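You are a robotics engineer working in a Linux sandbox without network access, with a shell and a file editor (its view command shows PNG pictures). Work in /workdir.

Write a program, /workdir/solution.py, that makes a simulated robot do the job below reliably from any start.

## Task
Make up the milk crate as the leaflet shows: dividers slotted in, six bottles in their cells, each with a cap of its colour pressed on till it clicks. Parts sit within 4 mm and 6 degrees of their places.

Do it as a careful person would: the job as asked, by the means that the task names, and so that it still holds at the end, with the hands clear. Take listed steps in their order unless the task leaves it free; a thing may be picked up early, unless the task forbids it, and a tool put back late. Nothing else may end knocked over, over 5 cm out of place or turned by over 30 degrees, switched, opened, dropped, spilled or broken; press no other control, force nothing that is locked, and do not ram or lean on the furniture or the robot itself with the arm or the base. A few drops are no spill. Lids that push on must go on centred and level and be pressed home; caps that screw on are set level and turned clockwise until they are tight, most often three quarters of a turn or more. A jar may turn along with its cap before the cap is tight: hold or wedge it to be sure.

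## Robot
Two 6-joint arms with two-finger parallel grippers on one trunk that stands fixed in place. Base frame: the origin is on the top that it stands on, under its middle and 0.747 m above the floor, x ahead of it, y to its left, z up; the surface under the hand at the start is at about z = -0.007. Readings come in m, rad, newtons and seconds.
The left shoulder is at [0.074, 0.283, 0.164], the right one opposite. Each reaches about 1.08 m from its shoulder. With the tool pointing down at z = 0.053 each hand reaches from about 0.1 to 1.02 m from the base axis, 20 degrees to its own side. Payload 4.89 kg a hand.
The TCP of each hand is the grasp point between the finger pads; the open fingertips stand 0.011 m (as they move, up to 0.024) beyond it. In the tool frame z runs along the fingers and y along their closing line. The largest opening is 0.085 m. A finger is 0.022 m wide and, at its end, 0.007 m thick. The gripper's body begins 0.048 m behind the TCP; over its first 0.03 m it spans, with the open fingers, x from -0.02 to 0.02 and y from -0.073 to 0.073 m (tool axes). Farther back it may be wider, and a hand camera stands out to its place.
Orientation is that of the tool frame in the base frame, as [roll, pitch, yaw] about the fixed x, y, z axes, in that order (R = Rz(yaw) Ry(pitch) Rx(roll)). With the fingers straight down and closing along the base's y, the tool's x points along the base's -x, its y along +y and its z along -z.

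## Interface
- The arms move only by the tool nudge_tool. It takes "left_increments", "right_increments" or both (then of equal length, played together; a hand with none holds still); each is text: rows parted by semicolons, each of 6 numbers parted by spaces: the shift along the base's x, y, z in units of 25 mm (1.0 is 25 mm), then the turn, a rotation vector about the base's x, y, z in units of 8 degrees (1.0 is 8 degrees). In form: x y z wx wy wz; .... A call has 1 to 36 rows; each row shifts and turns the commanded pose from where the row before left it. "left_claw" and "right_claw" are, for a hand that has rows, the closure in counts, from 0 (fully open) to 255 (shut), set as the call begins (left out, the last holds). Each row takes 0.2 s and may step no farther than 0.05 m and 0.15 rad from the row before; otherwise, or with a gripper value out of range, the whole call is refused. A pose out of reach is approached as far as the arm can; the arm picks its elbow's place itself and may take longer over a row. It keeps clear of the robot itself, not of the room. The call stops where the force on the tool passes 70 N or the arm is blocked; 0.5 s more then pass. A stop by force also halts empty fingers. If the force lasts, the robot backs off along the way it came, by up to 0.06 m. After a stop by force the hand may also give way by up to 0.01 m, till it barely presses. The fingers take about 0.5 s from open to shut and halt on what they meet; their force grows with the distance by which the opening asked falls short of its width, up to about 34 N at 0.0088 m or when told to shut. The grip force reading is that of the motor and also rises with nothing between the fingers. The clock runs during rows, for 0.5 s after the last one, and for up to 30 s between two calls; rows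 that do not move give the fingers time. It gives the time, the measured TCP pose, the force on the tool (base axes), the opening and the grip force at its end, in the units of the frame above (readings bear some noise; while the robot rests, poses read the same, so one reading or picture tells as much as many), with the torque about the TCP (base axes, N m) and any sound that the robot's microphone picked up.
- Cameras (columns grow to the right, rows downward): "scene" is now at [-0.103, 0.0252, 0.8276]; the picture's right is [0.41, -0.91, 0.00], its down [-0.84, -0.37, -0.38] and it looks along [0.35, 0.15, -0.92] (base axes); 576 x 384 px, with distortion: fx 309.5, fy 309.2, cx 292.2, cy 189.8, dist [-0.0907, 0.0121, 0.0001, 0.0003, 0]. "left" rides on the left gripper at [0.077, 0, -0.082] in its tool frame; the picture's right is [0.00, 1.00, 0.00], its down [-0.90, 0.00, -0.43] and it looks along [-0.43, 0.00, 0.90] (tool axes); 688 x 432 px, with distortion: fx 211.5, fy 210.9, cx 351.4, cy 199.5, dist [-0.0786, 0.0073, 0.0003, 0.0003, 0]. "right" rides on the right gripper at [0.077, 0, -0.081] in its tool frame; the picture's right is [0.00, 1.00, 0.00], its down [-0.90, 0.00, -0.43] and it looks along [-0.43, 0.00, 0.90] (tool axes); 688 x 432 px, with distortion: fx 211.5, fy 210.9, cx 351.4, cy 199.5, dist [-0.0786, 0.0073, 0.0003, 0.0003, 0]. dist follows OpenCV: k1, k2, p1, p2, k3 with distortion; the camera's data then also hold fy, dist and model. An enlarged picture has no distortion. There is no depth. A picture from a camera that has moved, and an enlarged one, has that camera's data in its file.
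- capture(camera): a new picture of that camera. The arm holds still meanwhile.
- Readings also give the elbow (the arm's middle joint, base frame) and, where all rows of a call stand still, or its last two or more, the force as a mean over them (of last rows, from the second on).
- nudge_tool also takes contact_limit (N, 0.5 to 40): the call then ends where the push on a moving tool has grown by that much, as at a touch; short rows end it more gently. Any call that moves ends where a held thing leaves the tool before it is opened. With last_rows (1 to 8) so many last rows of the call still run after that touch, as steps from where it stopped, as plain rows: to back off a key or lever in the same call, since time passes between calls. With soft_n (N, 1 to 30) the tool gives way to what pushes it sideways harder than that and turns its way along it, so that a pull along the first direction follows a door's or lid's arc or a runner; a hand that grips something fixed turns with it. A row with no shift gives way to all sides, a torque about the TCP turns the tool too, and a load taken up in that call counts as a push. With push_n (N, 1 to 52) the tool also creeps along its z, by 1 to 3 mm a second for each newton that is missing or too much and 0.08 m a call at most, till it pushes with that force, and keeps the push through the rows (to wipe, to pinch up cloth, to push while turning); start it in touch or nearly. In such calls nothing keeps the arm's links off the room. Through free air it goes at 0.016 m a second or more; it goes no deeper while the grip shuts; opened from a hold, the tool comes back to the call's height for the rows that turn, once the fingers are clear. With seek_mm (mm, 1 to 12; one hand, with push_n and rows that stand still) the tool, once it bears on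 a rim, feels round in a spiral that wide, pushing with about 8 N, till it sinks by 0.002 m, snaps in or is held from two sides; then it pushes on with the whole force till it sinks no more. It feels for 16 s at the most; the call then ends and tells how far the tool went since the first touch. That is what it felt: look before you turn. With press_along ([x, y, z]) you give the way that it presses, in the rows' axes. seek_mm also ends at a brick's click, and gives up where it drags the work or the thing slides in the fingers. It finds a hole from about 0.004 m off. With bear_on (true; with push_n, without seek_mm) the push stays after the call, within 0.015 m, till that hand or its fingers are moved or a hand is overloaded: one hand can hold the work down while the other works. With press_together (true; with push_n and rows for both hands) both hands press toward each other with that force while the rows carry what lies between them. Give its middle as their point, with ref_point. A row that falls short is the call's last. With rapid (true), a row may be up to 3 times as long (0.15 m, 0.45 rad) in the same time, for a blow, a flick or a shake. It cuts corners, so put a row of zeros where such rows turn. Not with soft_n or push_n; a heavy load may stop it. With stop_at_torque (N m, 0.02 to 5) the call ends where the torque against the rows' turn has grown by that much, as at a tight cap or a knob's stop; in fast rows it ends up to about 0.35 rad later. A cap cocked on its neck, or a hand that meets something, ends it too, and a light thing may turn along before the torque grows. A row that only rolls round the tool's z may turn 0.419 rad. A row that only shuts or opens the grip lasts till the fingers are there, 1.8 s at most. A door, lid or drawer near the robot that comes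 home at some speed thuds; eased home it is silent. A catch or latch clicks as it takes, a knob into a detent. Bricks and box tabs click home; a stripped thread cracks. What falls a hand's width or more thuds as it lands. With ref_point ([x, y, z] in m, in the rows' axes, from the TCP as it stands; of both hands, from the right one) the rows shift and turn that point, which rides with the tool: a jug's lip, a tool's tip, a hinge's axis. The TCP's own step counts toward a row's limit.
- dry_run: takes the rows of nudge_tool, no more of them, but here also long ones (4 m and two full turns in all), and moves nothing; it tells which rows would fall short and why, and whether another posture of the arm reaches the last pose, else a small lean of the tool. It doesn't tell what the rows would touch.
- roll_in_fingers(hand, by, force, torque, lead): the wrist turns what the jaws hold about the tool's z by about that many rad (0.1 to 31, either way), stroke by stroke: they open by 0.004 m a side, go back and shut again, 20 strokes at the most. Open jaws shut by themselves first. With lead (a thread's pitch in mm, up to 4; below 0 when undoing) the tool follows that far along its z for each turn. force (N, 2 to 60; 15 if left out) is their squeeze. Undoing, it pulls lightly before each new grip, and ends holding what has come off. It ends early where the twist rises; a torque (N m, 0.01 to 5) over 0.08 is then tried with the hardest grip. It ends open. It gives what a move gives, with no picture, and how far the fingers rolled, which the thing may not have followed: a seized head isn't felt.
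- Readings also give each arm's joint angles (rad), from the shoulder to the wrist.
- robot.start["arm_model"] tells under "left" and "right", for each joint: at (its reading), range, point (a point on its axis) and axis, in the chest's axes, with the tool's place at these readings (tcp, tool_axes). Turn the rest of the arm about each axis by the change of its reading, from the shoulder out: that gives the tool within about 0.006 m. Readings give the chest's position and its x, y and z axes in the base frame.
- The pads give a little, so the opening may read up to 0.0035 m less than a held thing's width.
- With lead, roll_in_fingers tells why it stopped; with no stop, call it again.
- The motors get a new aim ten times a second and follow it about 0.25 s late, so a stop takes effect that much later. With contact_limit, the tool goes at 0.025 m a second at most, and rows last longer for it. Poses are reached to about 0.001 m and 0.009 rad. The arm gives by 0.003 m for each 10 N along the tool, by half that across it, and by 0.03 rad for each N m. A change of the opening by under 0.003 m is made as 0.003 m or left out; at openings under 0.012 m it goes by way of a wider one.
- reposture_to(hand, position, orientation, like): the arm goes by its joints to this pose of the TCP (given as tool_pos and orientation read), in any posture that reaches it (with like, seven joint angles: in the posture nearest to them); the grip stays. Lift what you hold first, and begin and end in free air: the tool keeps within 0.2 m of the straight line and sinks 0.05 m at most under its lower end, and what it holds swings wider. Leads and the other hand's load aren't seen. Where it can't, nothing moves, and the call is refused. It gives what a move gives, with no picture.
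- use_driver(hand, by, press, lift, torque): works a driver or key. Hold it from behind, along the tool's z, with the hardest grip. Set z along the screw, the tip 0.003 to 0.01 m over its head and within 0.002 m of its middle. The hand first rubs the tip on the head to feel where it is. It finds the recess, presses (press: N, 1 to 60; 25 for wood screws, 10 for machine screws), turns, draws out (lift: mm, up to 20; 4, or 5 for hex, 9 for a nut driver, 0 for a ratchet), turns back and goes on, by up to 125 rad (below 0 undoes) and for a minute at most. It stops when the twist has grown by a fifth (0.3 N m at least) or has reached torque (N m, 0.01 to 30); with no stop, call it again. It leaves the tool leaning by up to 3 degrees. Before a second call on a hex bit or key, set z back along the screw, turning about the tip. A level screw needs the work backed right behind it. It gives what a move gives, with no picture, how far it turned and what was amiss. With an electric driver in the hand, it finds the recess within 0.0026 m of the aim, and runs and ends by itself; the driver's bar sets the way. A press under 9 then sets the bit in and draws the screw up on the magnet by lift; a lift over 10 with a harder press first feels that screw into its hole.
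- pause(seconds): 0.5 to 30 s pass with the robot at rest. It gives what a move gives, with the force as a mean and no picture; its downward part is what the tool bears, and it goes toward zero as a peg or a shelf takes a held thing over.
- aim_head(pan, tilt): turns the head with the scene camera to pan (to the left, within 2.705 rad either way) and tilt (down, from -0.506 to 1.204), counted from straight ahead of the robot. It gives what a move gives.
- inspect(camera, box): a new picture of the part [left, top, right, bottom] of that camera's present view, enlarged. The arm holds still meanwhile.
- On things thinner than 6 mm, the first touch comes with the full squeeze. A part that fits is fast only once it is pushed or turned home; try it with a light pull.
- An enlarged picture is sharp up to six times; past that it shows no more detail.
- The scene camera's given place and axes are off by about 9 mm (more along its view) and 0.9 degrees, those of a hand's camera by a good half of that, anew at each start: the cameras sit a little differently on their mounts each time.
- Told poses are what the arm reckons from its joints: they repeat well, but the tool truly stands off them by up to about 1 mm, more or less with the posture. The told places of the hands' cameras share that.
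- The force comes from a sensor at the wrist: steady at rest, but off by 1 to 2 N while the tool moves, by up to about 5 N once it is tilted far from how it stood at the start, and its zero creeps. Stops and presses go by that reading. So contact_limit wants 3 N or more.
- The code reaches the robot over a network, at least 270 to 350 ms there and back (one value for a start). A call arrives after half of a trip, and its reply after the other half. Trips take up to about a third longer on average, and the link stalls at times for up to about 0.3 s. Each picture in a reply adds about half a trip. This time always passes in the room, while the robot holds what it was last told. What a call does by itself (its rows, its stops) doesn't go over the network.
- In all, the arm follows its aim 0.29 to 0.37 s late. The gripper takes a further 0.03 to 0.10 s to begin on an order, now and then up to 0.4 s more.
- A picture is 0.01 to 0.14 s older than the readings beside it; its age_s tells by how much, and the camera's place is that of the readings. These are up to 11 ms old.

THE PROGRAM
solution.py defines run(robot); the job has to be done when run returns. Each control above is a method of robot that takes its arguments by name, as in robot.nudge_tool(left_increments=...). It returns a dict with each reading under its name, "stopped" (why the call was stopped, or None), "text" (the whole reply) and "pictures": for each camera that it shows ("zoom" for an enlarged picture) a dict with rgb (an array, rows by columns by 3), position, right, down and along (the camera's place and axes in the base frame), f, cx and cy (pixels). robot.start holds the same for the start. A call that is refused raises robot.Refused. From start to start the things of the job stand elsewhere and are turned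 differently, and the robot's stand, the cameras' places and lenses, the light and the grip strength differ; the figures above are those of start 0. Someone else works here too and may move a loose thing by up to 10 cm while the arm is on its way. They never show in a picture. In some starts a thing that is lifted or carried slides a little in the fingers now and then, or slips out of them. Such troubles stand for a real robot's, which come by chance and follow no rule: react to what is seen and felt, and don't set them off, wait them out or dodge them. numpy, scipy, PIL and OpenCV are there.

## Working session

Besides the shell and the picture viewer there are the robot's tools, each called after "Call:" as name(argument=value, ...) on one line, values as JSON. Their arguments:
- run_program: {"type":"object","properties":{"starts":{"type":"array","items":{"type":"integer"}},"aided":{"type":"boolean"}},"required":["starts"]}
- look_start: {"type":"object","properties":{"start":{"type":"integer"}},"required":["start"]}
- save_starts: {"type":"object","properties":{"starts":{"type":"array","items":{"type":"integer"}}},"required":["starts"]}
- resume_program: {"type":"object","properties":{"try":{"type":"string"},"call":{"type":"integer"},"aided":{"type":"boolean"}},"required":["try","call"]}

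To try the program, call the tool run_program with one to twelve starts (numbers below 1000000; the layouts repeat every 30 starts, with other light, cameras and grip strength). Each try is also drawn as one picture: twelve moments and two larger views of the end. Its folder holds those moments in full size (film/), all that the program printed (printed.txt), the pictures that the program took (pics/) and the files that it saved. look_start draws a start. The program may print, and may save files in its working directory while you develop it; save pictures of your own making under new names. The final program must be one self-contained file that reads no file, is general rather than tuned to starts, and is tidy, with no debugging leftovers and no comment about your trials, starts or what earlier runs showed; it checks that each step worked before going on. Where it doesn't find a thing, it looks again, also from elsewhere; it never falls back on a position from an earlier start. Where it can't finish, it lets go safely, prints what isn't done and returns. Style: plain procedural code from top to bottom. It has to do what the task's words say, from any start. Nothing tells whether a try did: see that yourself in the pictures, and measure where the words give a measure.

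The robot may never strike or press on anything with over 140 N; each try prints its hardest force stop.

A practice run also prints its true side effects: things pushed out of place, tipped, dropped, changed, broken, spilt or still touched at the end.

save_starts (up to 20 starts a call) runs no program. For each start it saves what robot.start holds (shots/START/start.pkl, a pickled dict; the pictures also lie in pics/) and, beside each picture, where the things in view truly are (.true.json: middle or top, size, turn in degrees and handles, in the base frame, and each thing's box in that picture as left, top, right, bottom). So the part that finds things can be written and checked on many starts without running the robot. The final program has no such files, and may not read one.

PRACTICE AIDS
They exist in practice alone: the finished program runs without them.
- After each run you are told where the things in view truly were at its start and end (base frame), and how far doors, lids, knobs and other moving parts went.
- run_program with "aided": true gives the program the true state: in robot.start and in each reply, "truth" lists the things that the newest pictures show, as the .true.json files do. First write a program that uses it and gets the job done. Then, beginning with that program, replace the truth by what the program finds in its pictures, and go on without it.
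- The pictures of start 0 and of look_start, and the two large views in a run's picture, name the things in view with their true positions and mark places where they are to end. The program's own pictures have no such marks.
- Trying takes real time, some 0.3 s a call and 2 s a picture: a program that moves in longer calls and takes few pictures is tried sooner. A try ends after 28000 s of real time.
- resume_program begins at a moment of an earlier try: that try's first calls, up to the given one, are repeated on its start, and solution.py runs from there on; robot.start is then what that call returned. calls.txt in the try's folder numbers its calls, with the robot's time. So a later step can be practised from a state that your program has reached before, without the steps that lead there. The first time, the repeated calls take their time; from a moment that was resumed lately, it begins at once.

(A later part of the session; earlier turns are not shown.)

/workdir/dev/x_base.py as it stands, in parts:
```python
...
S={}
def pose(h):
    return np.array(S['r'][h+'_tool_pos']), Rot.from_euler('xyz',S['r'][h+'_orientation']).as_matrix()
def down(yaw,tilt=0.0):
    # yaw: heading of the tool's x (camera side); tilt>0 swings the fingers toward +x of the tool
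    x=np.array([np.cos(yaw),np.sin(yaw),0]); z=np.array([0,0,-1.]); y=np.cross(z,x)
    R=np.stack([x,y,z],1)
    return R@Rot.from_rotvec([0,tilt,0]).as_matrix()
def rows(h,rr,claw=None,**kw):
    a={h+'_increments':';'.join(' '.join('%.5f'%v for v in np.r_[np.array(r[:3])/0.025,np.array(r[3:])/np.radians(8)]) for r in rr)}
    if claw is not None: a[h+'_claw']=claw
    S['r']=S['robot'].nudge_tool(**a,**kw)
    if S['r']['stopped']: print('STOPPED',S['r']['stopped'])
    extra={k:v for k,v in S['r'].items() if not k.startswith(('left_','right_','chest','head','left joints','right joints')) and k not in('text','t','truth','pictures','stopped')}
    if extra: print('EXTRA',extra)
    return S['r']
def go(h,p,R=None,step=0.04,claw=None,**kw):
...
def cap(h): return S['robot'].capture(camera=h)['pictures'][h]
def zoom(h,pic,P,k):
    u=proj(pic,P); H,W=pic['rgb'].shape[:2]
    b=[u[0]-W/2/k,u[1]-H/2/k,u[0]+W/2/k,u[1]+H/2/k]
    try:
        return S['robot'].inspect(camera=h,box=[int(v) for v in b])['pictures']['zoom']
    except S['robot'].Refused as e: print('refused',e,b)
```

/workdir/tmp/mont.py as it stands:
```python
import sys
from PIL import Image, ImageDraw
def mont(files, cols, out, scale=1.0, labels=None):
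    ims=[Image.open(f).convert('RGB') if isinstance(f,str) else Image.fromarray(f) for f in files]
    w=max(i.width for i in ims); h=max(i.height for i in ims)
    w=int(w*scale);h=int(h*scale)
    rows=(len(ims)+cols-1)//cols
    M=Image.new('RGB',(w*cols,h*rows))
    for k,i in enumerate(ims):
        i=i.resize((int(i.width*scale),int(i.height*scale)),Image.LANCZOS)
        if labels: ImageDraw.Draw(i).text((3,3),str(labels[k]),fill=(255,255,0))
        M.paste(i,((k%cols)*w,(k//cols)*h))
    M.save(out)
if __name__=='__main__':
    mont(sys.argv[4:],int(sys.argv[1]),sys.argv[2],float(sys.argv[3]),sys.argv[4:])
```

View /workdir/tmp/m1.png

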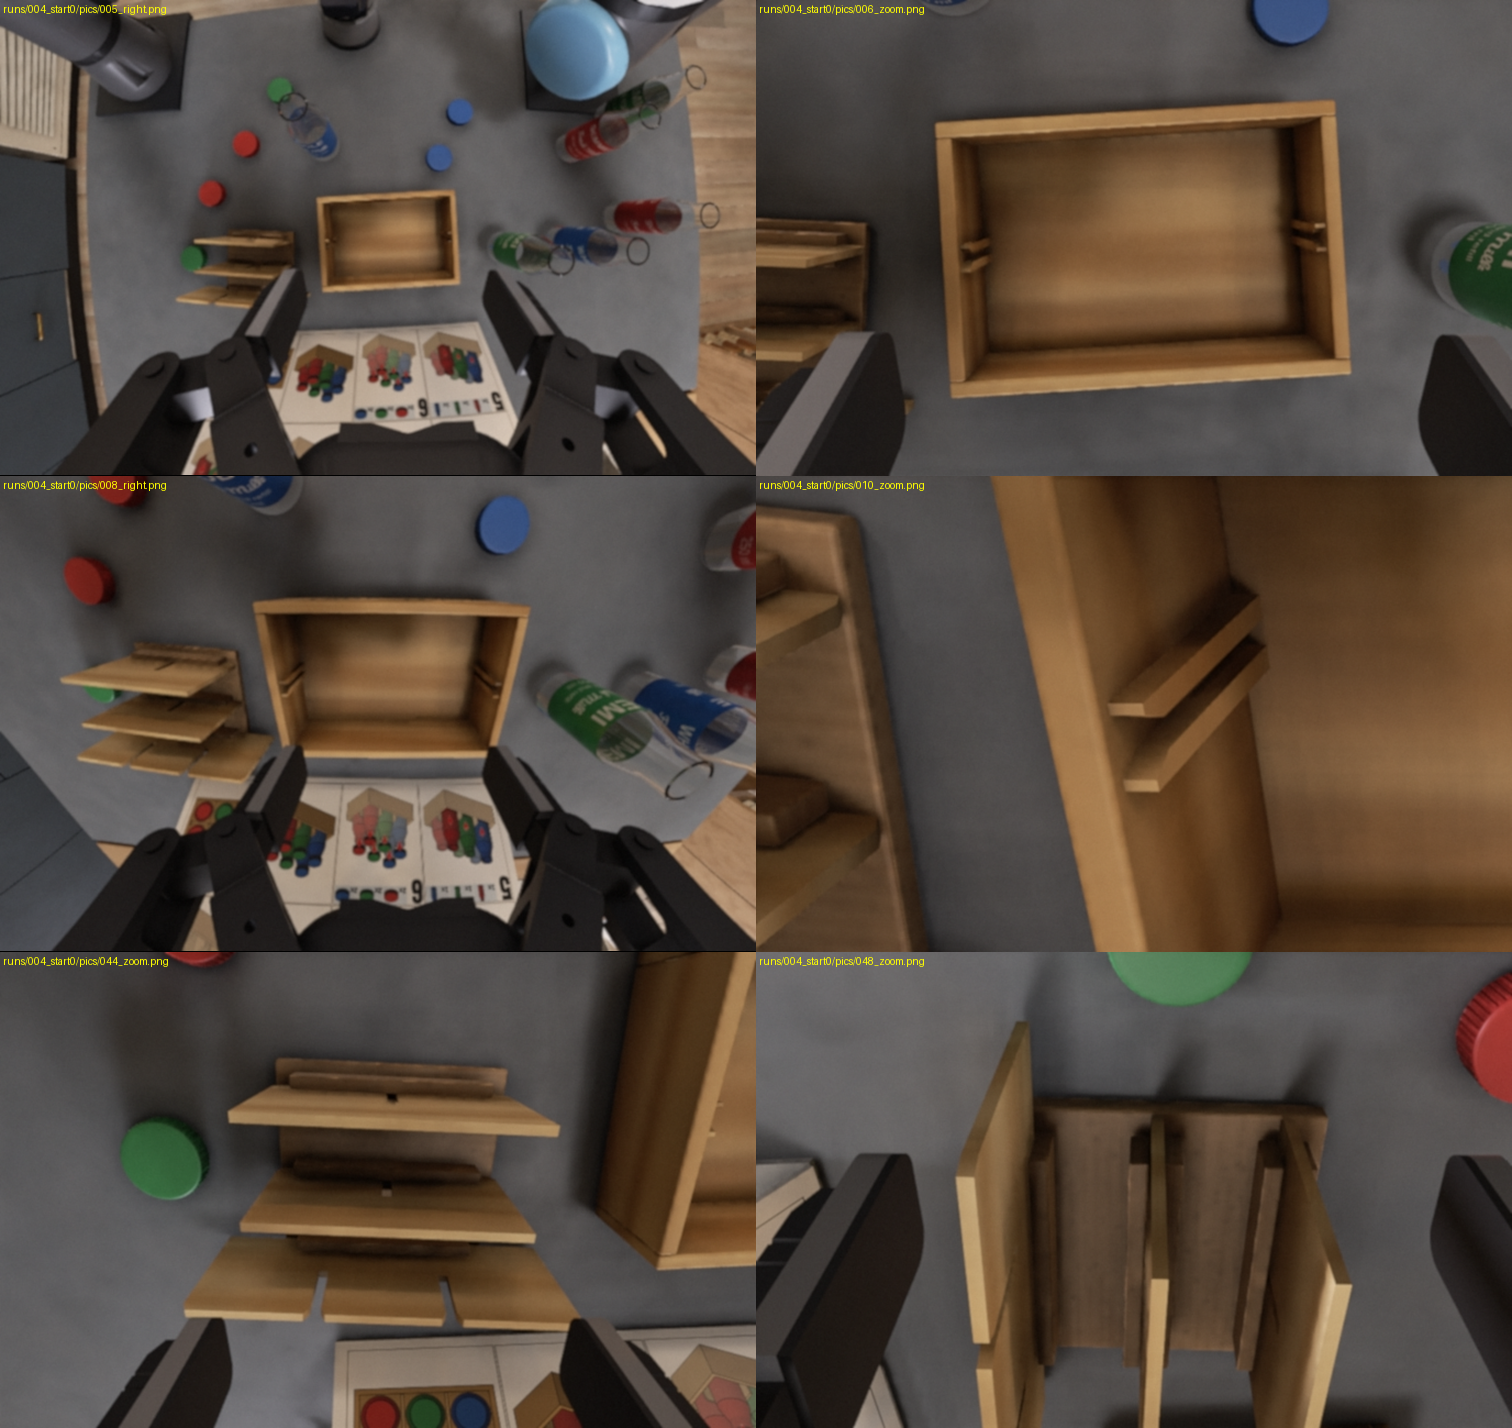

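View /workdir/tmp/m2.png

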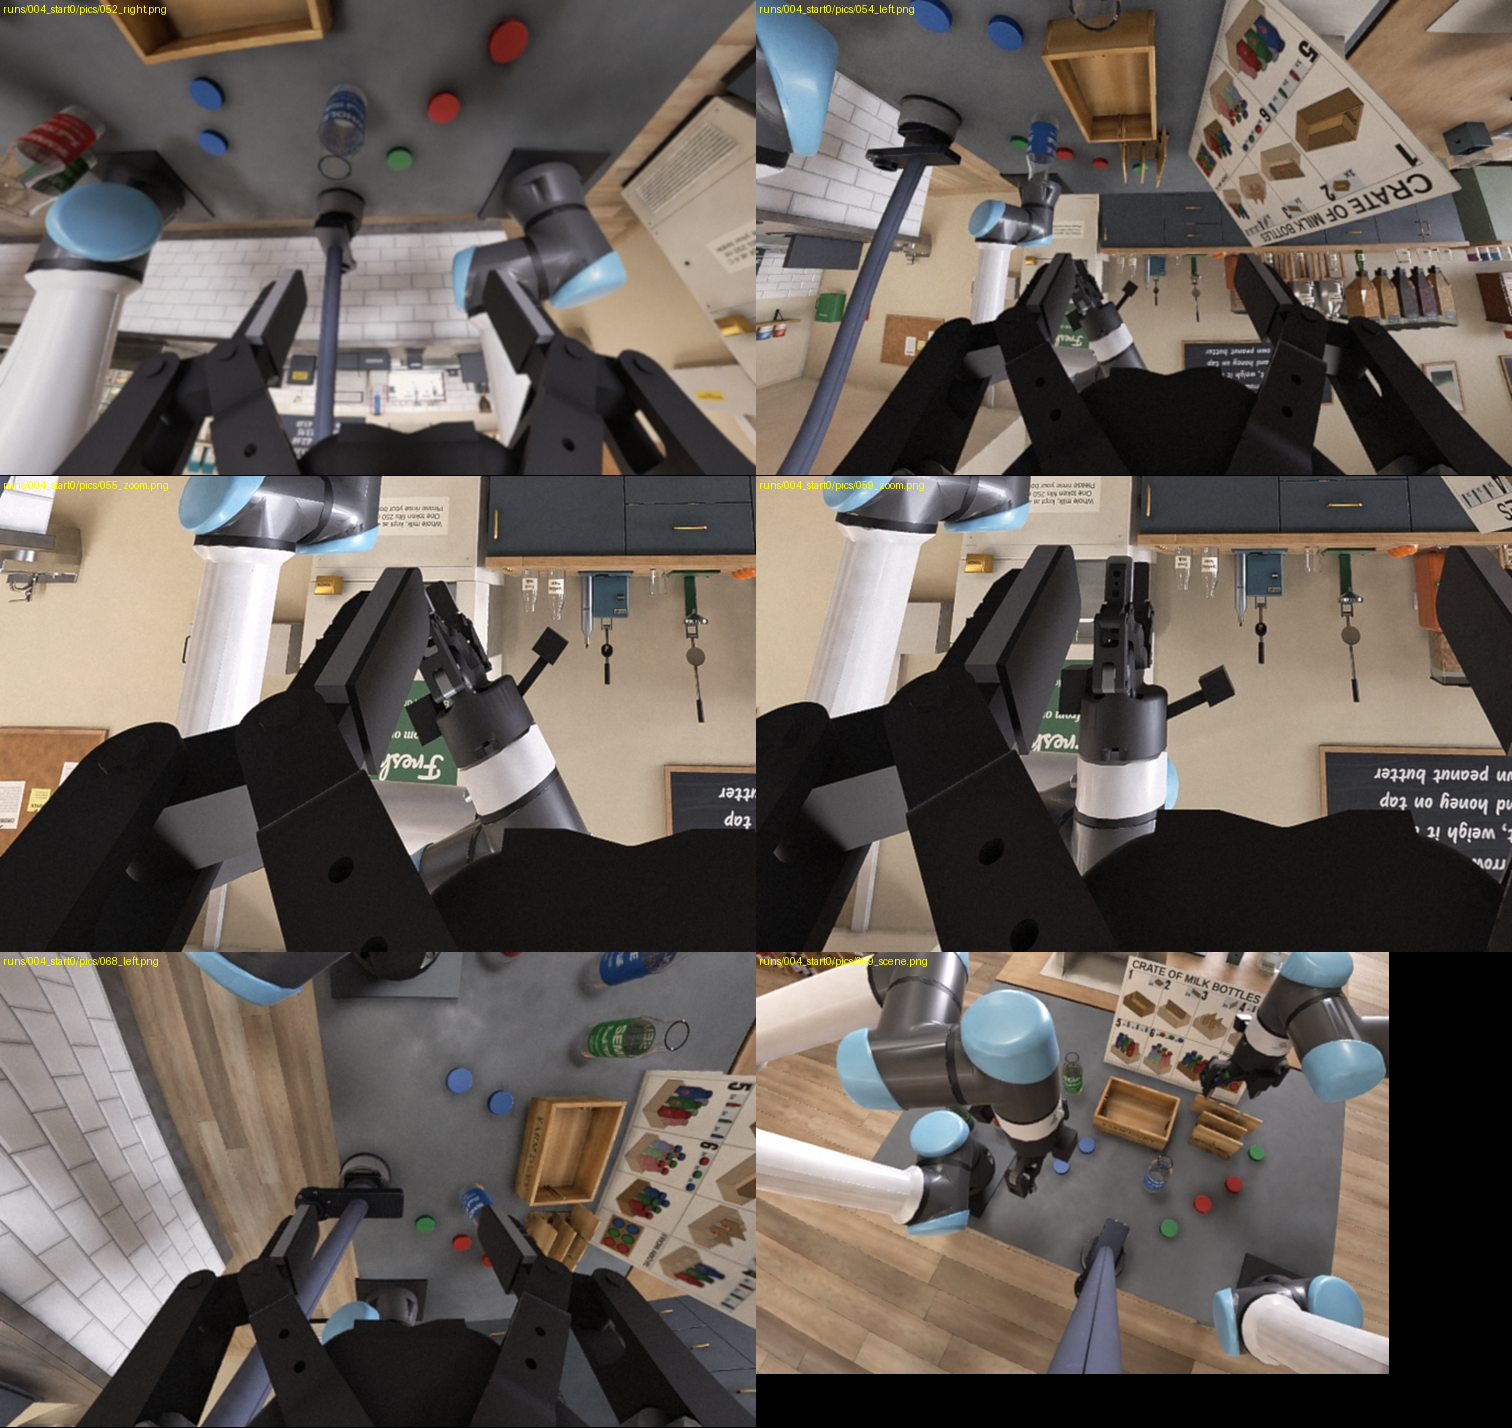

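```bash
cd /workdir; cat > dev/x2.py <<'E'
def grip(h,c,n=1):
    r=rows(h,[np.zeros(6)]*n,c); print('grip',c,r[h+'_finger_gap'],r[h+'_gripper_force'],r[h+'_force'],r[h+'_torque'],r['t']); return r
def run(robot):
    S['robot']=robot; S['r']=robot.start
    d=np.radians
    go('left',[0.45,0.50,0.42],down(np.pi))
    go('right',[0.45,-0.28,0.30],down(np.pi))
    for c in (40,80,120,160,200,255,180): grip('right',c)
    R=down(d(-92))
    go('right',[0.49,-0.156,0.12],R); cap('right')
    go('right',[0.49,-0.156,0.072],R,contact_limit=5)
    grip('right',255,3); cap('right')
    go('right',[0.49,-0.156,0.18],R); p=cap('right')
    R=down(d(-86))
    go('right',[0.395,0.071,0.18],R)
    go('right',[0.395,0.071,0.138],R); p=cap('right'); zoom('right',p,[0.399,0.01,0.06],2); zoom('right',p,[0.4015,-0.02,0.05],5)
    for z in (0.125,0.115,0.105,0.09,0.06):
        r=go('right',[0.395,0.071,z],R,step=0.003,contact_limit=6); print(r['right_torque'])
        if r['stopped']: break
    print(r['text'])
    cap('right')
    grip('right',190)
    go('right',[0.395,0.071,0.2],R); cap('right')
    go('right',[0.40,-0.2,0.25],down(np.pi))
    # bottle with the left hand
    R=down(np.pi)
    go('left',[0.411,0.273,0.2],R,claw=70); p=cap('left'); zoom('left',p,[0.411,0.273,0.1],2.5)
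    go('left',[0.411,0.273,0.139],R,contact_limit=5)
    grip('left',255,3); p=cap('left'); zoom('left',p,[0.411,0.273,0.1],2)
    go('left',[0.411,0.273,0.33],R); p=cap('left'); zoom('left',p,[0.411,0.273,0.29],2)
    print(robot.pause(seconds=1)['left_force'])
    go('left',[0.35,0.15,0.33],down(d(90)))
    go('right',[0.35,-0.03,0.29],down(d(-90),1.57+0.3),claw=0)
    p=cap('right'); zoom('right',p,[0.35,0.15,0.28],2)
    go('right',[0.35,-0.2,0.29],down(d(-90),0))
    go('left',[0.30,0.273,0.33],R)
    go('left',[0.30,0.273,0.15],R)
    go('left',[0.30,0.273,0.13],R,step=0.003,contact_limit=5)
    grip('left',70)
    go('left',[0.30,0.273,0.25],R)
    go('left',[0.45,0.50,0.42],R)
    # cap
    go('right',[0.319,-0.243,0.08],R,claw=60); p=cap('right'); zoom('right',p,[0.319,-0.243,0.0],3)
    go('right',[0.319,-0.243,0.03],R)
    go('right',[0.319,-0.243,0.0],R,step=0.002,contact_limit=4)
    go('right',pose('right')[0]+[0,0,0.008],R)
    grip('right',255,3); p=cap('right'); zoom('right',p,[0.319,-0.243,0.0],3)
    go('right',[0.319,-0.243,0.25],R)
    go('right',[0.35,0.0,0.35],down(d(-90),1.2))
    go('left',[0.35,0.20,0.32],down(d(90),1.57),claw=0)
    p=cap('left'); zoom('left',p,[0.35,0.02,0.345],5)
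    go('left',[0.45,0.50,0.42],R)
    go('right',[0.234,-0.042,0.25],R)
    go('right',[0.234,-0.042,0.18],R); p=cap('right'); zoom('right',p,[0.234,-0.042,0.145],3)
    go('right',[0.234,-0.042,0.14],R,step=0.002,contact_limit=4)
    p=cap('right'); zoom('right',p,[0.234,-0.042,0.145],3)
    for i in range(14):
        r=rows('right',[[0,0,-0.0015,0,0,0]]); print(r['right_tool_pos'],r['right_force'],r['right_torque'],r['right_finger_gap'])
        if r['right_force'][2]>50: break
    p=cap('right'); zoom('right',p,[0.234,-0.042,0.145],3)
    rows('right',[[0,0,0.003,0,0,0]],60)
    go('right',[0.234,-0.042,0.22],R); p=cap('right'); zoom('right',p,[0.234,-0.042,0.145],3)
    print('\n'*3000)
E
cat dev/x_base.py dev/x2.py > solution.py
```

```text
(no output)
```

Call:
run_program(starts=[0], aided=true)

```text
start 0: the program ran to its end; ended at 149 s after 95 calls; force stops 0; side effects: none; picture: runs/005_start0/film.png
truly, at the start (base frame, m): milk crate middle [0.395, 0.071, 0.026], turned -86.0 degrees; long divider middle [0.49, -0.156, 0.038], turned -92.0 degrees; short divider middle [0.4, -0.153, 0.038], turned -92.0 degrees; short divider middle [0.445, -0.154, 0.038], turned -92.0 degrees; whole milk bottle middle [0.401, 0.381, 0.066], turned -32.0 degrees; whole milk bottle middle [0.234, -0.042, 0.066], turned -14.0 degrees; semi-skimmed milk bottle middle [0.411, 0.273, 0.066], turned -160.0 degrees; semi-skimmed milk bottle middle [0.165, 0.49, 0.066], turned 68.0 degrees; skimmed milk bottle middle [0.355, 0.501, 0.066], turned 163.0 degrees; blue bottle cap middle [0.174, 0.195, 0.0], turned -27.0 degrees; blue bottle cap middle [0.256, 0.158, 0.0], turned -173.0 degrees; green bottle cap middle [0.436, -0.279, 0.0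], turned -30.0 degrees; green bottle cap middle [0.135, -0.122, 0.0], turned 75.0 degrees; red bottle cap middle [0.232, -0.181, 0.0], turned -94.0 degrees; red bottle cap middle [0.319, -0.243, 0.0], turned 157.0 degrees; divider rack middle [0.445, -0.154, 0.005], turned -92.0 degrees
truly, at the end (base frame, m): milk crate middle [0.395, 0.071, 0.026], turned -86.0 degrees; long divider middle [0.395, 0.071, 0.038], turned -86.0 degrees; short divider middle [0.4, -0.153, 0.038], turned -92.0 degrees; short divider middle [0.445, -0.154, 0.038], turned -92.0 degrees; whole milk bottle middle [0.401, 0.381, 0.066], turned -32.0 degrees; whole milk bottle middle [0.235, -0.042, 0.066], turned -13.0 degrees; semi-skimmed milk bottle middle [0.301, 0.273, 0.066], turned -162.0 degrees; semi-skimmed milk bottle middle [0.165, 0.49, 0.066], turned 68.0 degrees; skimmed milk bottle middle [0.355, 0.501, 0.066], turned 163.0 degrees; skimmed milk bottle middle [0.228, 0.405, 0.066], turned 131.0 degrees; blue bottle cap middle [0.174, 0.195, 0.0], turned -27.0 degrees; blue bottle cap middle [0.256, 0.158, 0.0], turned -173.0 degrees; green bottle cap middle [0.436, -0.279, 0.0], turned -30.0 degrees; green bottle cap middle [0.135, -0.122, 0.0], turned 75.0 degrees; red bottle cap middle [0.232, -0.181, 0.0], turned -94.0 degrees; red bottle cap middle [0.235, -0.042, 0.136], turned 157.0 degrees
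```

```bash
cd /workdir; d=$(ls -d runs/* | tail -1); grep -v '^$' $d/printed.txt | grep -v '^left_\|^right_\|^chest\|^head' | cut -c1-330; ls $d/pics/*.png | xargs -n1 basename | tr '\n' ' '
```

```text
go left [0.45 0.5  0.42] err mm [-0.7  0.   0.3] rot [-0.0016 -0.003   0.0004] F [0.5, 0.4, -0.1] gap 0.0851 0.1 t 2.3
go right [ 0.45 -0.28  0.3 ] err mm [-0.4  0.1 -0.2] rot [ 0.0004 -0.003   0.0006] F [-0.4, -0.5, -0.4] gap 0.0851 0.1 t 4.5
grip 40 0.072 0.0 [0.2, -0.6, 0.1] [0.09, 0.03, 0.01] 5.9
grip 80 0.058 0.0 [0.3, -0.5, 0.1] [0.08, 0.05, 0.01] 7.3
grip 120 0.0453 0.1 [-0.1, -0.6, 0.2] [0.1, 0.0, 0.01] 8.8
grip 160 0.032 0.1 [0.1, -0.4, 0.1] [0.07, 0.02, 0.01] 10.2
grip 200 0.0179 0.0 [0.0, -0.4, 0.0] [0.07, 0.01, 0.01] 11.6
grip 255 0.0 25.6 [0.2, -0.4, 0.5] [0.07, 0.04, 0.01] 13.0
grip 180 0.0248 0.0 [0.4, -0.5, 0.0] [0.08, 0.06, 0.01] 14.4
go right [ 0.49  -0.156  0.12 ] err mm [-1.1  0.7 -0.2] rot [-0.0001 -0.0016  0.0017] F [-0.5, -0.4, -0.3] gap 0.0248 0.1 t 17.8
go right [ 0.49  -0.156  0.072] err mm [ 0.  -0.2  0.8] rot [ 0.0019 -0.0037 -0.0013] F [-0.2, -0.3, 0.4] gap 0.0248 0.1 t 21.3
grip 255 0.0039 29.6 [0.0, -0.2, 0.3] [0.03, -0.04, 0.02] 23.1
go right [ 0.49  -0.156  0.18 ] err mm [-0.1 -0.2  0. ] rot [ 0.0001  0.0016 -0.0013] F [-0.3, -0.2, -0.8] gap 0.0039 30.4 t 25.3
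go right [0.395 0.071 0.18 ] err mm [-0.6  0.6 -0.2] rot [-0.0054  0.0052 -0.002 ] F [-0.1, -0.3, -0.5] gap 0.0039 29.8 t 28.4
go right [0.395 0.071 0.138] err mm [ 0.1 -0.5  0. ] rot [-0.0017 -0.0037  0.005 ] F [-0.4, -0.4, -0.1] gap 0.0039 30.0 t 29.9
go right [0.395 0.071 0.125] err mm [1.2 0.1 0.1] rot [ 0.007  -0.0001 -0.004 ] F [-0.2, -0.8, 0.2] gap 0.0039 29.7 t 33.7
[0.1, -0.04, 0.0]
go right [0.395 0.071 0.115] err mm [-1.   0.3 -0.7] rot [-0.0021  0.0014  0.002 ] F [-0.1, -0.4, -0.4] gap 0.0039 29.8 t 35.5
[0.06, -0.13, -0.03]
go right [0.395 0.071 0.105] err mm [ 0.4 -0.7  1. ] rot [-0.0023  0.0034  0.004 ] F [-0.8, -0.5, 0.0] gap 0.0039 30.2 t 37.4
[0.07, -0.11, 0.01]
go right [0.395 0.071 0.09 ] err mm [ 0.2  0.5 -0.2] rot [ 0.0022 -0.0035 -0.005 ] F [-0.9, -0.4, 0.7] gap 0.0039 30.0 t 39.6
[0.05, -0.07, 0.02]
STOPPED stopped in row 8 (right hand): the force on the tool changed by as much as was asked; the commanded pose now lies on the row's line, as far along as the tool got
EXTRA {'stopped in row 8 (right hand)': "the force on the tool changed by as much as was asked; the commanded pose now lies on the row's line, as far along as the tool got"}
go right [0.395 0.071 0.06 ] err mm [ 0.3 -0.2 12.9] rot [ 0.0022 -0.0034 -0.004 ] F [-0.7, -0.9, 0.9] gap 0.0039 30.0 t 42.2
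[0.15, -0.07, 0.03]
t: 42.2
right joints allow a turn about the tool's z of: [3.84, -2.094]
stopped in row 8 (right hand): the force on the tool changed by as much as was asked; the commanded pose now lies on the row's line, as far along as the tool got
grip 190 0.0221 0.1 [-0.7, -0.9, 0.2] [0.13, -0.1, 0.02] 44.1
go right [0.395 0.071 0.2  ] err mm [-0.8  0.   0.2] rot [0.0018 0.0027 0.003 ] F [-0.2, -0.5, 0.0] gap 0.0221 0.2 t 46.0
go right [ 0.4  -0.2   0.25] err mm [ 0.3 -0.2  0.3] rot [ 0.0066  0.004  -0.0016] F [-0.8, -0.1, -0.3] gap 0.0221 0.0 t 50.0
go left [0.411 0.273 0.2  ] err mm [-1.   0.4  0.4] rot [0.0036 0.     0.0004] F [0.7, 0.5, 0.1] gap 0.0623 0.1 t 52.5
go left [0.411 0.273 0.139] err mm [ 0.1 -0.1 -0.1] rot [-0.0006 -0.      0.0006] F [0.0, 0.5, -0.2] gap 0.0623 0.1 t 57.5
grip 255 0.0357 33.4 [-0.6, -0.7, 1.8] [-0.13, -0.01, 0.01] 59.3
go left [0.411 0.273 0.33 ] err mm [ 0.1  0.5 -0.7] rot [-0.0016 -0.      0.0006] F [0.0, 0.6, -2.2] gap 0.0357 33.7 t 62.5
[-0.2, 0.3, -2.0]
go left [0.35 0.15 0.33] err mm [ 0.6 -0.2  0.2] rot [0.002  0.0016 0.0012] F [0.2, 0.8, -1.6] gap 0.0357 34.2 t 69.0
EXTRA {'right hand out of reach, approached as far as the arm can': 'row 12 (row 12: the arm would meet the other arm; short by 0.011 m and 0.14 rad)'}
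go right [ 0.35 -0.03  0.29] err mm [ 17.6 -61.9 -14.1] rot [ 0.5183 -0.5176 -0.3853] F [5.3, 0.4, 0.3] gap 0.0849 0.1 t 72.4
refused -116 is not a number from 0 to 688 [np.float64(-116.50323312028792), np.float64(-227.46217397346157), np.float64(227.49676687971208), np.float64(-11.462173973461574)]
EXTRA {'right hand out of reach, approached as far as the arm can': 'row 1 (row 1: the arm would meet the other arm; short by 0.009 m and 0.122 rad)'}
go right [ 0.35 -0.2   0.29] err mm [ 18.  107.4 -14.2] rot [-1.2771  0.0024 -0.6753] F [5.9, 0.6, 0.0] gap 0.0849 0.0 t 74.7
go left [0.3   0.273 0.33 ] err mm [-0.3  0.3  0. ] rot [-0.0016  0.     -0.0036] F [-0.1, 0.3, -2.2] gap 0.0357 33.6 t 78.1
go left [0.3   0.273 0.15 ] err mm [-0.2 -0.1 -0.3] rot [ 0.0036 -0.003  -0.0046] F [0.5, -0.1, -1.8] gap 0.0352 34.7 t 80.2
STOPPED stopped in row 6 (left hand): the force on the tool changed by as much as was asked; the commanded pose now lies on the row's line, as far along as the tool got
EXTRA {'stopped in row 6 (left hand)': "the force on the tool changed by as much as was asked; the commanded pose now lies on the row's line, as far along as the tool got"}
go left [0.3   0.273 0.13 ] err mm [ 0.3 -0.3 10.5] rot [ 0.0036 -0.003  -0.0046] F [-0.4, 0.4, -1.8] gap 0.0352 34.6 t 82.3
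grip 70 0.0621 0.0 [-0.6, 0.1, 0.3] [-0.01, -0.1, 0.01] 83.8
go left [0.3   0.273 0.25 ] err mm [ 0.1 -0.4 -0.1] rot [-0.0004  0.003  -0.0036] F [-0.2, 0.7, -0.6] gap 0.0621 0.0 t 85.4
go left [0.45 0.5  0.42] err mm [ 0.7  0.7 -0.2] rot [-0.0016  0.007  -0.0036] F [-0.3, -0.3, -0.6] gap 0.0621 0.1 t 88.2
go right [ 0.319 -0.243  0.08 ] err mm [-0.8  0.   0.1] rot [ 0.0006 -0.004  -0.0016] F [-0.3, -0.2, 0.1] gap 0.0649 0.0 t 91.5
go right [ 0.319 -0.243  0.03 ] err mm [ 0.1 -0.2  0.3] rot [-0.0036  0.002  -0.0016] F [-0.2, -0.2, -0.1] gap 0.0649 0.0 t 94.0
STOPPED stopped in row 12 (right hand): the force on the tool changed by as much as was asked; the commanded pose now lies on the row's line, as far along as the tool got
EXTRA {'stopped in row 12 (right hand)': "the force on the tool changed by as much as was asked; the commanded pose now lies on the row's line, as far along as the tool got"}
go right [ 0.319 -0.243  0.   ] err mm [ 0.3 -0.1 11.2] rot [-0.0036  0.002  -0.0004] F [-0.1, -0.9, 0.7] gap 0.0649 0.2 t 97.3
go right [ 0.3193 -0.2431  0.0192] err mm [-0.4 -0.2 -0.4] rot [0.0046 0.005  0.0066] F [-0.6, -0.1, -0.4] gap 0.0649 0.1 t 98.6
grip 255 0.0437 33.9 [-1.0, -0.7, -0.2] [0.09, -0.15, -0.01] 100.4
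go right [ 0.319 -0.243  0.25 ] err mm [-0.1 -0.5  0.4] rot [ 0.0016  0.001  -0.0016] F [-0.2, -0.2, -0.4] gap 0.0437 33.8 t 103.8
go right [0.35 0.   0.35] err mm [-0.3  0.6 -0.5] rot [ 0.001  -0.0013  0.0031] F [4.8, 0.5, 0.9] gap 0.0437 33.5 t 107.7
EXTRA {'left hand out of reach, approached as far as the arm can': 'row 7 (row 7: the arm would meet the other arm; short by 0.004 m and 0.017 rad)'}
go left [0.35 0.2  0.32] err mm [ 54.7 164.2  54.6] rot [-0.658  -0.6532  0.6576] F [1.1, -1.0, 0.4] gap 0.0849 0.0 t 110.1
refused 378300727 is not a number from 0 to 688 [np.float64(378300727.8430605), np.float64(-248243248.32109207), np.float64(378300865.4430605), np.float64(-248243161.9210921)]
go left [0.45 0.5  0.42] err mm [ 0.6 -0.2  0. ] rot [-0.0076  0.002   0.0016] F [-0.1, 0.2, 0.3] gap 0.0849 0.0 t 113.5
go right [ 0.234 -0.042  0.25 ] err mm [-0.3  0.2  0.1] rot [ 0.0016  0.001  -0.0004] F [-0.1, -0.2, 0.3] gap 0.0437 34.0 t 117.3
go right [ 0.234 -0.042  0.18 ] err mm [-0.1 -0.2  0.4] rot [ 0.0004 -0.002  -0.0016] F [-0.4, -0.7, 0.0] gap 0.0437 33.6 t 118.7
STOPPED stopped in row 15 (right hand): the force on the tool changed by as much as was asked; the commanded pose now lies on the row's line, as far along as the tool got
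EXTRA {'stopped in row 15 (right hand)': "the force on the tool changed by as much as was asked; the commanded pose now lies on the row's line, as far along as the tool got"}
go right [ 0.234 -0.042  0.14 ] err mm [ 0.   0.  15.5] rot [ 0.0004 -0.     -0.0016] F [-0.6, -0.5, 0.6] gap 0.0437 33.9 t 123.8
[0.2341, -0.042, 0.1554] [-1.0, -0.5, 2.7] [0.04, -0.06, 0.01] 0.0437
[0.2341, -0.0418, 0.1553] [-1.9, -1.9, 8.1] [0.07, -0.04, 0.01] 0.0437
[0.2342, -0.0417, 0.1553] [-2.6, -2.3, 10.6] [0.04, -0.09, 0.01] 0.0437
[0.2345, -0.0415, 0.1554] [-2.6, -3.2, 16.0] [0.01, 0.03, 0.01] 0.0437
[0.2342, -0.0417, 0.1553] [-2.2, -3.7, 18.7] [-0.01, -0.06, 0.02] 0.0437
EXTRA {'heard': 'snap'}
[0.2347, -0.0414, 0.154] [-3.4, -3.4, 20.9] [-0.07, -0.07, 0.0] 0.0437
[0.2345, -0.042, 0.1535] [-4.1, -2.5, 22.0] [-0.08, -0.04, -0.02] 0.0437
[0.2347, -0.0417, 0.1522] [-2.8, -3.8, 21.5] [-0.11, -0.04, -0.04] 0.0437
[0.2345, -0.0416, 0.1509] [-2.3, -4.9, 22.2] [-0.01, -0.02, -0.05] 0.0437
[0.2345, -0.0416, 0.1497] [-2.3, -4.1, 22.4] [-0.13, -0.05, -0.05] 0.0437
[0.2347, -0.0418, 0.1484] [-2.1, -4.5, 21.8] [-0.04, -0.05, -0.03] 0.0437
[0.2351, -0.0419, 0.1463] [-2.4, -4.2, 21.8] [-0.1, -0.08, -0.02] 0.0437
[0.2352, -0.0419, 0.1447] [-2.4, -4.5, 22.2] [-0.04, -0.07, -0.03] 0.0437
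[0.2353, -0.0421, 0.1435] [-2.3, -4.5, 22.2] [-0.02, -0.06, -0.02] 0.0437
go right [ 0.234 -0.042  0.22 ] err mm [-0.2  0.   0.3] rot [0.0016 0.     0.0066] F [-0.3, -0.4, 0.1] gap 0.0651 0.0 t 147.3
000_left.png 000_right.png 000_scene.png 014_right.png 018_right.png 020_right.png 024_right.png 025_zoom.png 026_zoom.png 034_right.png 038_right.png 042_left.png 043_zoom.png 047_left.png 048_zoom.png 050_left.png 051_zoom.png 057_right.png 069_right.png 070_zoom.png 076_right.png 077_zoom.png 083_left.png 088_right.png 089_zoom.png 092_right.png 093_zoom.png 110_right.png 111_zoom.png 115_right.png 116_zoom.png 
```

```bash
cd /workdir; P=runs/005_start0/pics; python3 tmp/mont.py 3 tmp/m1.png 0.95 $P/014_right.png $P/024_right.png $P/026_zoom.png $P/038_right.png $P/043_zoom.png $P/051_zoom.png $P/070_zoom.png $P/089_zoom.png $P/116_zoom.png
```

```text
(no output)
```

View /workdir/tmp/m1.png

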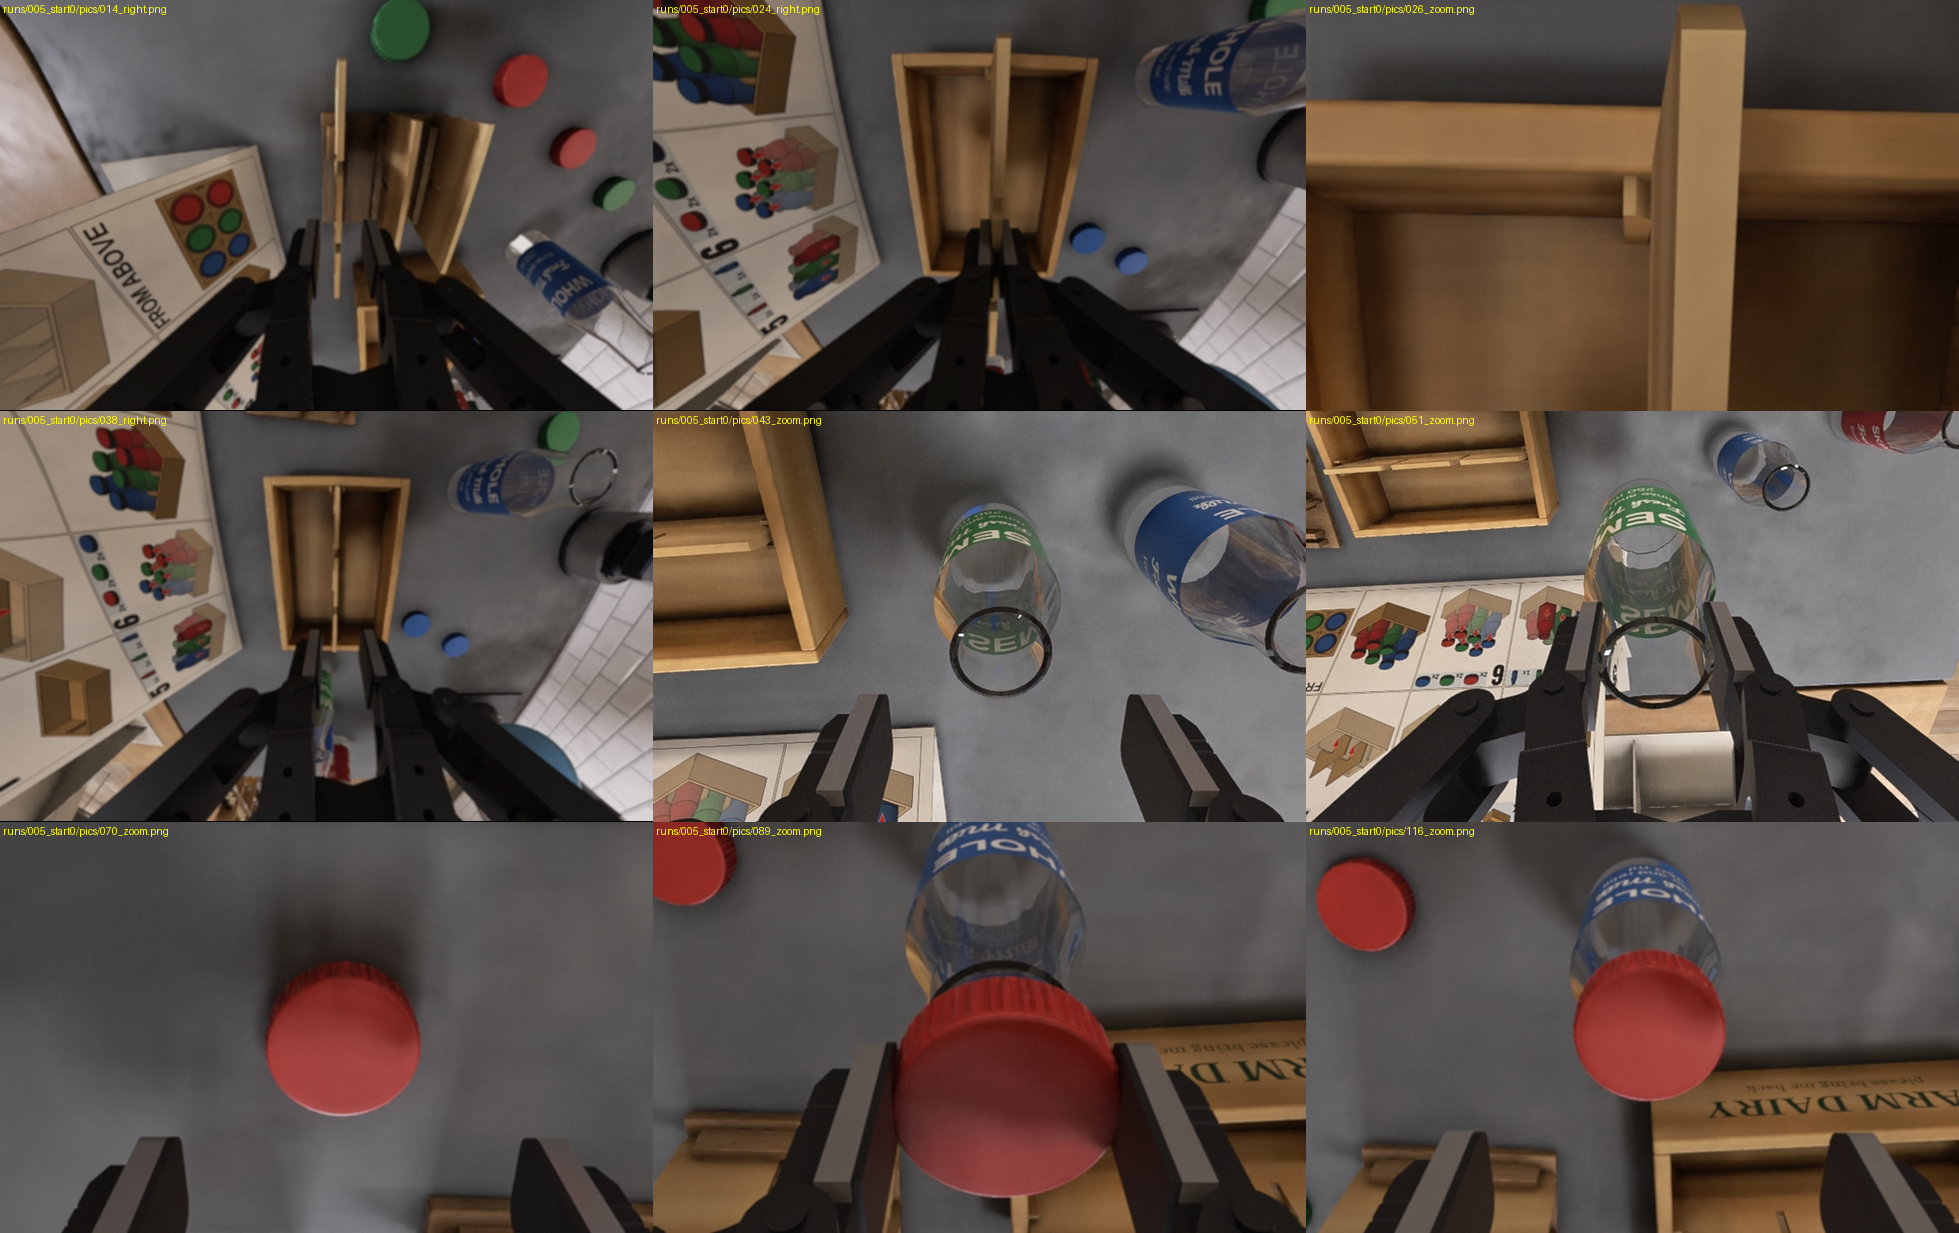

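```bash
cd /workdir
cat > dev/p1_arm.py <<'E'
# ---------------------------------------------------------------- the arms' geometry

HANDS = ("left", "right")
OTHER = {"left": "right", "right": "left"}
MIRROR = {"left": np.array([1.0, -1.0, 1.0]), "right": np.ones(3)}  # the left arm mirrors the right one
UP = np.array([0.0, 0.0, 1.0])
SHOULDER = np.array([0.06, -0.42, 0.164])  # where the right arm's first two axes cross
UPPER_ARM, FOREARM, SIDESTEP, WRIST, HAND = 0.425, 0.392, 0.134, 0.1, 0.242
JOINT_LOW = np.array([-2.9, -1.6, 0.25, -1.1, 0.35, -3.0])
JOINT_HIGH = np.array([2.9, 1.9, 2.8, 4.7, 2.8, 3.0])
FULL_GAP = 0.085


def unit(v):
    return v / np.maximum(np.linalg.norm(v, axis=-1, keepdims=True), 1e-12)


def turn(rotation_vector):
    return Rotation.from_rotvec(rotation_vector).as_matrix()


def turn_between(start, end):
    return Rotation.from_matrix(end @ np.swapaxes(start, -1, -2)).as_rotvec()


def heading(angle):
    return np.array([np.cos(angle), np.sin(angle), 0.0])


def tool_axes(yaw, tilt=0.0):
    """Fingers down with the camera on the side `yaw`; `tilt` swings the fingertips toward that side."""
    x = heading(yaw)
    return np.stack([x, np.cross(-UP, x), -UP], 1) @ turn([0.0, tilt, 0.0])


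def forward(hand, joints):
    """TCP, tool axes and the links as capsules (start, end, radius) for one or many sets of joint angles."""
    q1, q2, q3, q4, q5, q6 = np.moveaxis(np.asarray(joints, float), -1, 0)[..., None]
    out = np.concatenate([np.cos(q1), np.sin(q1), 0 * q1], -1)
    side = np.concatenate([-np.sin(q1), np.cos(q1), 0 * q1], -1)
    pitch = q2 + q3 - q4 + np.pi / 2
    upper, fore, wrist, hang = (np.sin(a) * out + np.cos(a) * UP for a in (q2, q2 + q3, pitch, pitch + np.pi / 2))
    z = hang * np.sin(q5) + side * np.cos(q5)
    x = -wrist * np.cos(q6) - np.cross(z, wrist) * np.sin(q6)
    shoulder = SHOULDER + 0 * out
    elbow = shoulder + UPPER_ARM * upper
    cuff = elbow + FOREARM * fore
    knuckle = cuff + SIDESTEP * side + WRIST * wrist
    links = [(shoulder - 0.15 * UP, shoulder + 0.02 * UP, 0.064),
             (shoulder + 0.04 * side, shoulder + 0.158 * side, 0.06),
             (shoulder + 0.138 * side, elbow + 0.138 * side, 0.05),
             (elbow + 0.02 * side, elbow + 0.15 * side, 0.06),
             (elbow + 0.007 * side, cuff + 0.007 * side, 0.04),
             (cuff - 0.013 * side, cuff + 0.127 * side, 0.042),
             (knuckle - 0.11 * wrist, knuckle + 0.01 * wrist, 0.042),
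             (knuckle - 0.02 * z, knuckle + 0.145 * z, 0.042)]
    m = MIRROR[hand]
    x, z = x * m, z * m
    return knuckle * m + HAND * z, np.stack([x, np.cross(z, x), z], -1), [(a * m, b * m, r) for a, b, r in links]


def inverse(hand, position, axes):
    """Joint angles (elbow up, wrist outward) for one or many poses; NaN where the pose is out of reach."""
    m = MIRROR[hand]
    x, z = axes[..., 0] * m, axes[..., 2] * m
    knuckle = position * m - HAND * z - SHOULDER
    with np.errstate(invalid="ignore", divide="ignore"):
        q1 = np.arctan2(knuckle[..., 1], knuckle[..., 0])
        q1 = q1 - np.arcsin(SIDESTEP / np.hypot(knuckle[..., 0], knuckle[..., 1]))
        q1 = (q1 + np.pi) % (2 * np.pi) - np.pi
        out = np.stack([np.cos(q1), np.sin(q1), 0 * q1], -1)
        side = np.cross(UP, out)
        q5 = np.arccos(np.sum(z * side, -1))
        wrist = unit(np.cross(z, side))
        cuff = knuckle - WRIST * wrist
        reach, rise = np.sum(cuff * out, -1), cuff[..., 2]
        q3 = np.arccos((reach ** 2 + rise ** 2 - UPPER_ARM ** 2 - FOREARM ** 2) / (2 * UPPER_ARM * FOREARM))
        q2 = np.arctan2(reach, rise) - np.arctan2(FOREARM * np.sin(q3), UPPER_ARM + FOREARM * np.cos(q3))
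        q4 = q2 + q3 + np.arctan2(wrist[..., 2], np.sum(wrist * out, -1))
        q6 = np.arctan2(-np.sum(x * np.cross(z, wrist), -1), -np.sum(x * wrist, -1))
    return np.stack([q1, q2, q3, q4, q5, q6], -1)


def claw_count(gap):
    return int(round(255 * (1 - np.clip(gap / FULL_GAP, 0, 1))))


def tip_length(gap):
    """How far the fingertips stand beyond the TCP: the linkage pushes them out as it closes."""
    return float(np.sqrt(0.057 ** 2 - (gap / 2 - 0.005) ** 2) - 0.032)


def hand_balls(gap):
    """The fingers, their linkage and the camera as balls (x, y, z, radius) in the tool frame."""
    tip, y = tip_length(gap), gap / 2
    balls = [(0.08, 0, -0.092, 0.022), (0.05, 0, -0.1, 0.012)]
    for s in (-1, 1):
        for x in (-0.0075, 0.0, 0.0075):
            balls += [(x, s * (y + 0.004), tip - 0.004, 0.004), (x, s * (y + 0.005), tip - 0.014, 0.005),
                      (x, s * (y + 0.007), tip - 0.026, 0.007)]
        for x in (-0.009, 0.009):
            balls += [(x, s * (y + 0.011), tip - 0.044, 0.01), (x, s * (y + 0.024), tip - 0.052, 0.01),
                      (x, s * (y / 2 + 0.038), tip / 2 - 0.068, 0.012), (x, s * (y / 3 + 0.043), -0.08, 0.014)]
    return np.array(balls)


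def segment_distance(points, start, end):
    along, offset = end - start, points - start
    share = np.clip(np.sum(offset * along, -1) / np.maximum(np.sum(along * along, -1), 1e-12), 0, 1)
    return np.linalg.norm(offset - share[..., None] * along, axis=-1)


E
cat > dev/p0_head.py <<'E'
"""Makes up the milk crate: slots the dividers in, stands the bottles in their cells and presses the caps on."""
import itertools

import cv2
import numpy as np
from scipy import ndimage
from scipy.optimize import least_squares
from scipy.spatial.transform import Rotation

E
cat > dev/x3.py <<'E'
def run(robot):
    S['robot']=robot; S['r']=robot.start
    rng=np.random.default_rng(0); log=[]
    def Q(h): return np.delete(S['r'][h+'_joint angles'],2)
    def probe(h,q1):
        q0=Q(h); n=30
        qs=q0+np.linspace(0,1,n+1)[:,None]*(q1-q0)
        p,R,_=forward(h,qs)
        rr=np.c_[np.diff(p,axis=0)/0.025,turn_between(R[:-1],R[1:])/np.radians(8)]
        t=time.time()
        try: r=robot.dry_run(**{h+'_increments':';'.join(' '.join('%.5f'%v for v in x) for x in rr)})
        except robot.Refused as e: print(e); return
        log.append((h,qs,Q(OTHER[h]),r['text'],time.time()-t))
    def batch(h,lo,hi,N):
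        k=0
        while k<N:
            p=rng.uniform(lo,hi)*MIRROR[h]; q=inverse(h,p,tool_axes(rng.uniform(-np.pi,np.pi),rng.choice([0,0,-0.5,0.5,-0.9])))
            if not np.all((q>JOINT_LOW)&(q<JOINT_HIGH)): continue
            probe(h,q); k+=1
    go('left',[0.35,0.5,0.42],down(np.pi)); go('right',[0.35,-0.2,0.35],down(np.pi))
    batch('right',[-0.15,-0.2,0.02],[0.12,0.1,0.3],70)
    batch('right',[-0.05,-0.6,0.02],[0.3,-0.2,0.2],70)
    batch('right',[0.1,0.15,0.02],[0.45,0.5,0.4],50)
    go('right',[0.35,-0.45,0.45],down(np.pi)); go('left',[0.35,0.2,0.35],down(np.pi))
    batch('left',[-0.15,-0.2,0.02],[0.12,0.1,0.3],70)
    batch('left',[-0.05,-0.6,0.02],[0.3,-0.2,0.2],50)
    batch('left',[0.0,0.15,0.02],[0.45,0.5,0.4],50)
    pickle.dump(log,open('probe.pkl','wb'))
    print('\n'*3000)
E
cat dev/p0_head.py dev/p1_arm.py dev/x_base.py dev/x3.py > solution.py; python3 - <<'E'
exec(open('/workdir/solution.py').read())
for s in [0,4,12,16]:
    st=pickle.load(open(f'shots/{s}/start.pkl','rb'))
    for h in HANDS:
        m=st['arm_model'][h]; q=np.delete(m['at'],2); p,R,_=forward(h,q)
        print((p-m['tcp']-[0,0,0.164])*1000,np.abs(R-np.array(m['tool_axes'])).max(),inverse(h,p,R)-q)
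q=np.array([-0.452,-0.253,1.969,1.215,0.789,-2.234]);p,R,_=forward('left',q);print(p,Rot.from_matrix(R).as_euler('xyz'),inverse('left',p,R))
E
```

```text
[ 0.0264  0.0325 -0.0235] 8.000154654317856e-05 [-0. -0.  0.  0.  0.  0.]
[-0.0233 -0.0575  0.0493] 0.0006500168913994394 [-0.  0. -0.  0.  0. -0.]
[-0.0257 -0.0077  0.0333] 0.0006898321971194887 [-0. -0.  0.  0.  0. -0.]
[-0.0606 -0.0043 -0.0823] 0.0016389773642033055 [0. 0. 0. 0. 0. 0.]
[0.0037 0.0315 0.0065] 0.00037999999902822983 [0. 0. 0. 0. 0. 0.]
[ 0.0298 -0.0315 -0.0139] 0.00037999995538913684 [ 0.  0.  0.  0.  0. -0.]
[ 0.049  -0.0629 -0.0755] 0.0005978898265282368 [-0. -0.  0.  0.  0.  0.]
[-0.024  -0.0005  0.061 ] 0.000838128031490006 [ 0. -0.  0.  0.  0.  0.]
[0.4509 0.2713 0.3201] [3.1384 0.8989 1.5682] [-0.452 -0.253  1.969  1.215  0.789 -2.234]
```

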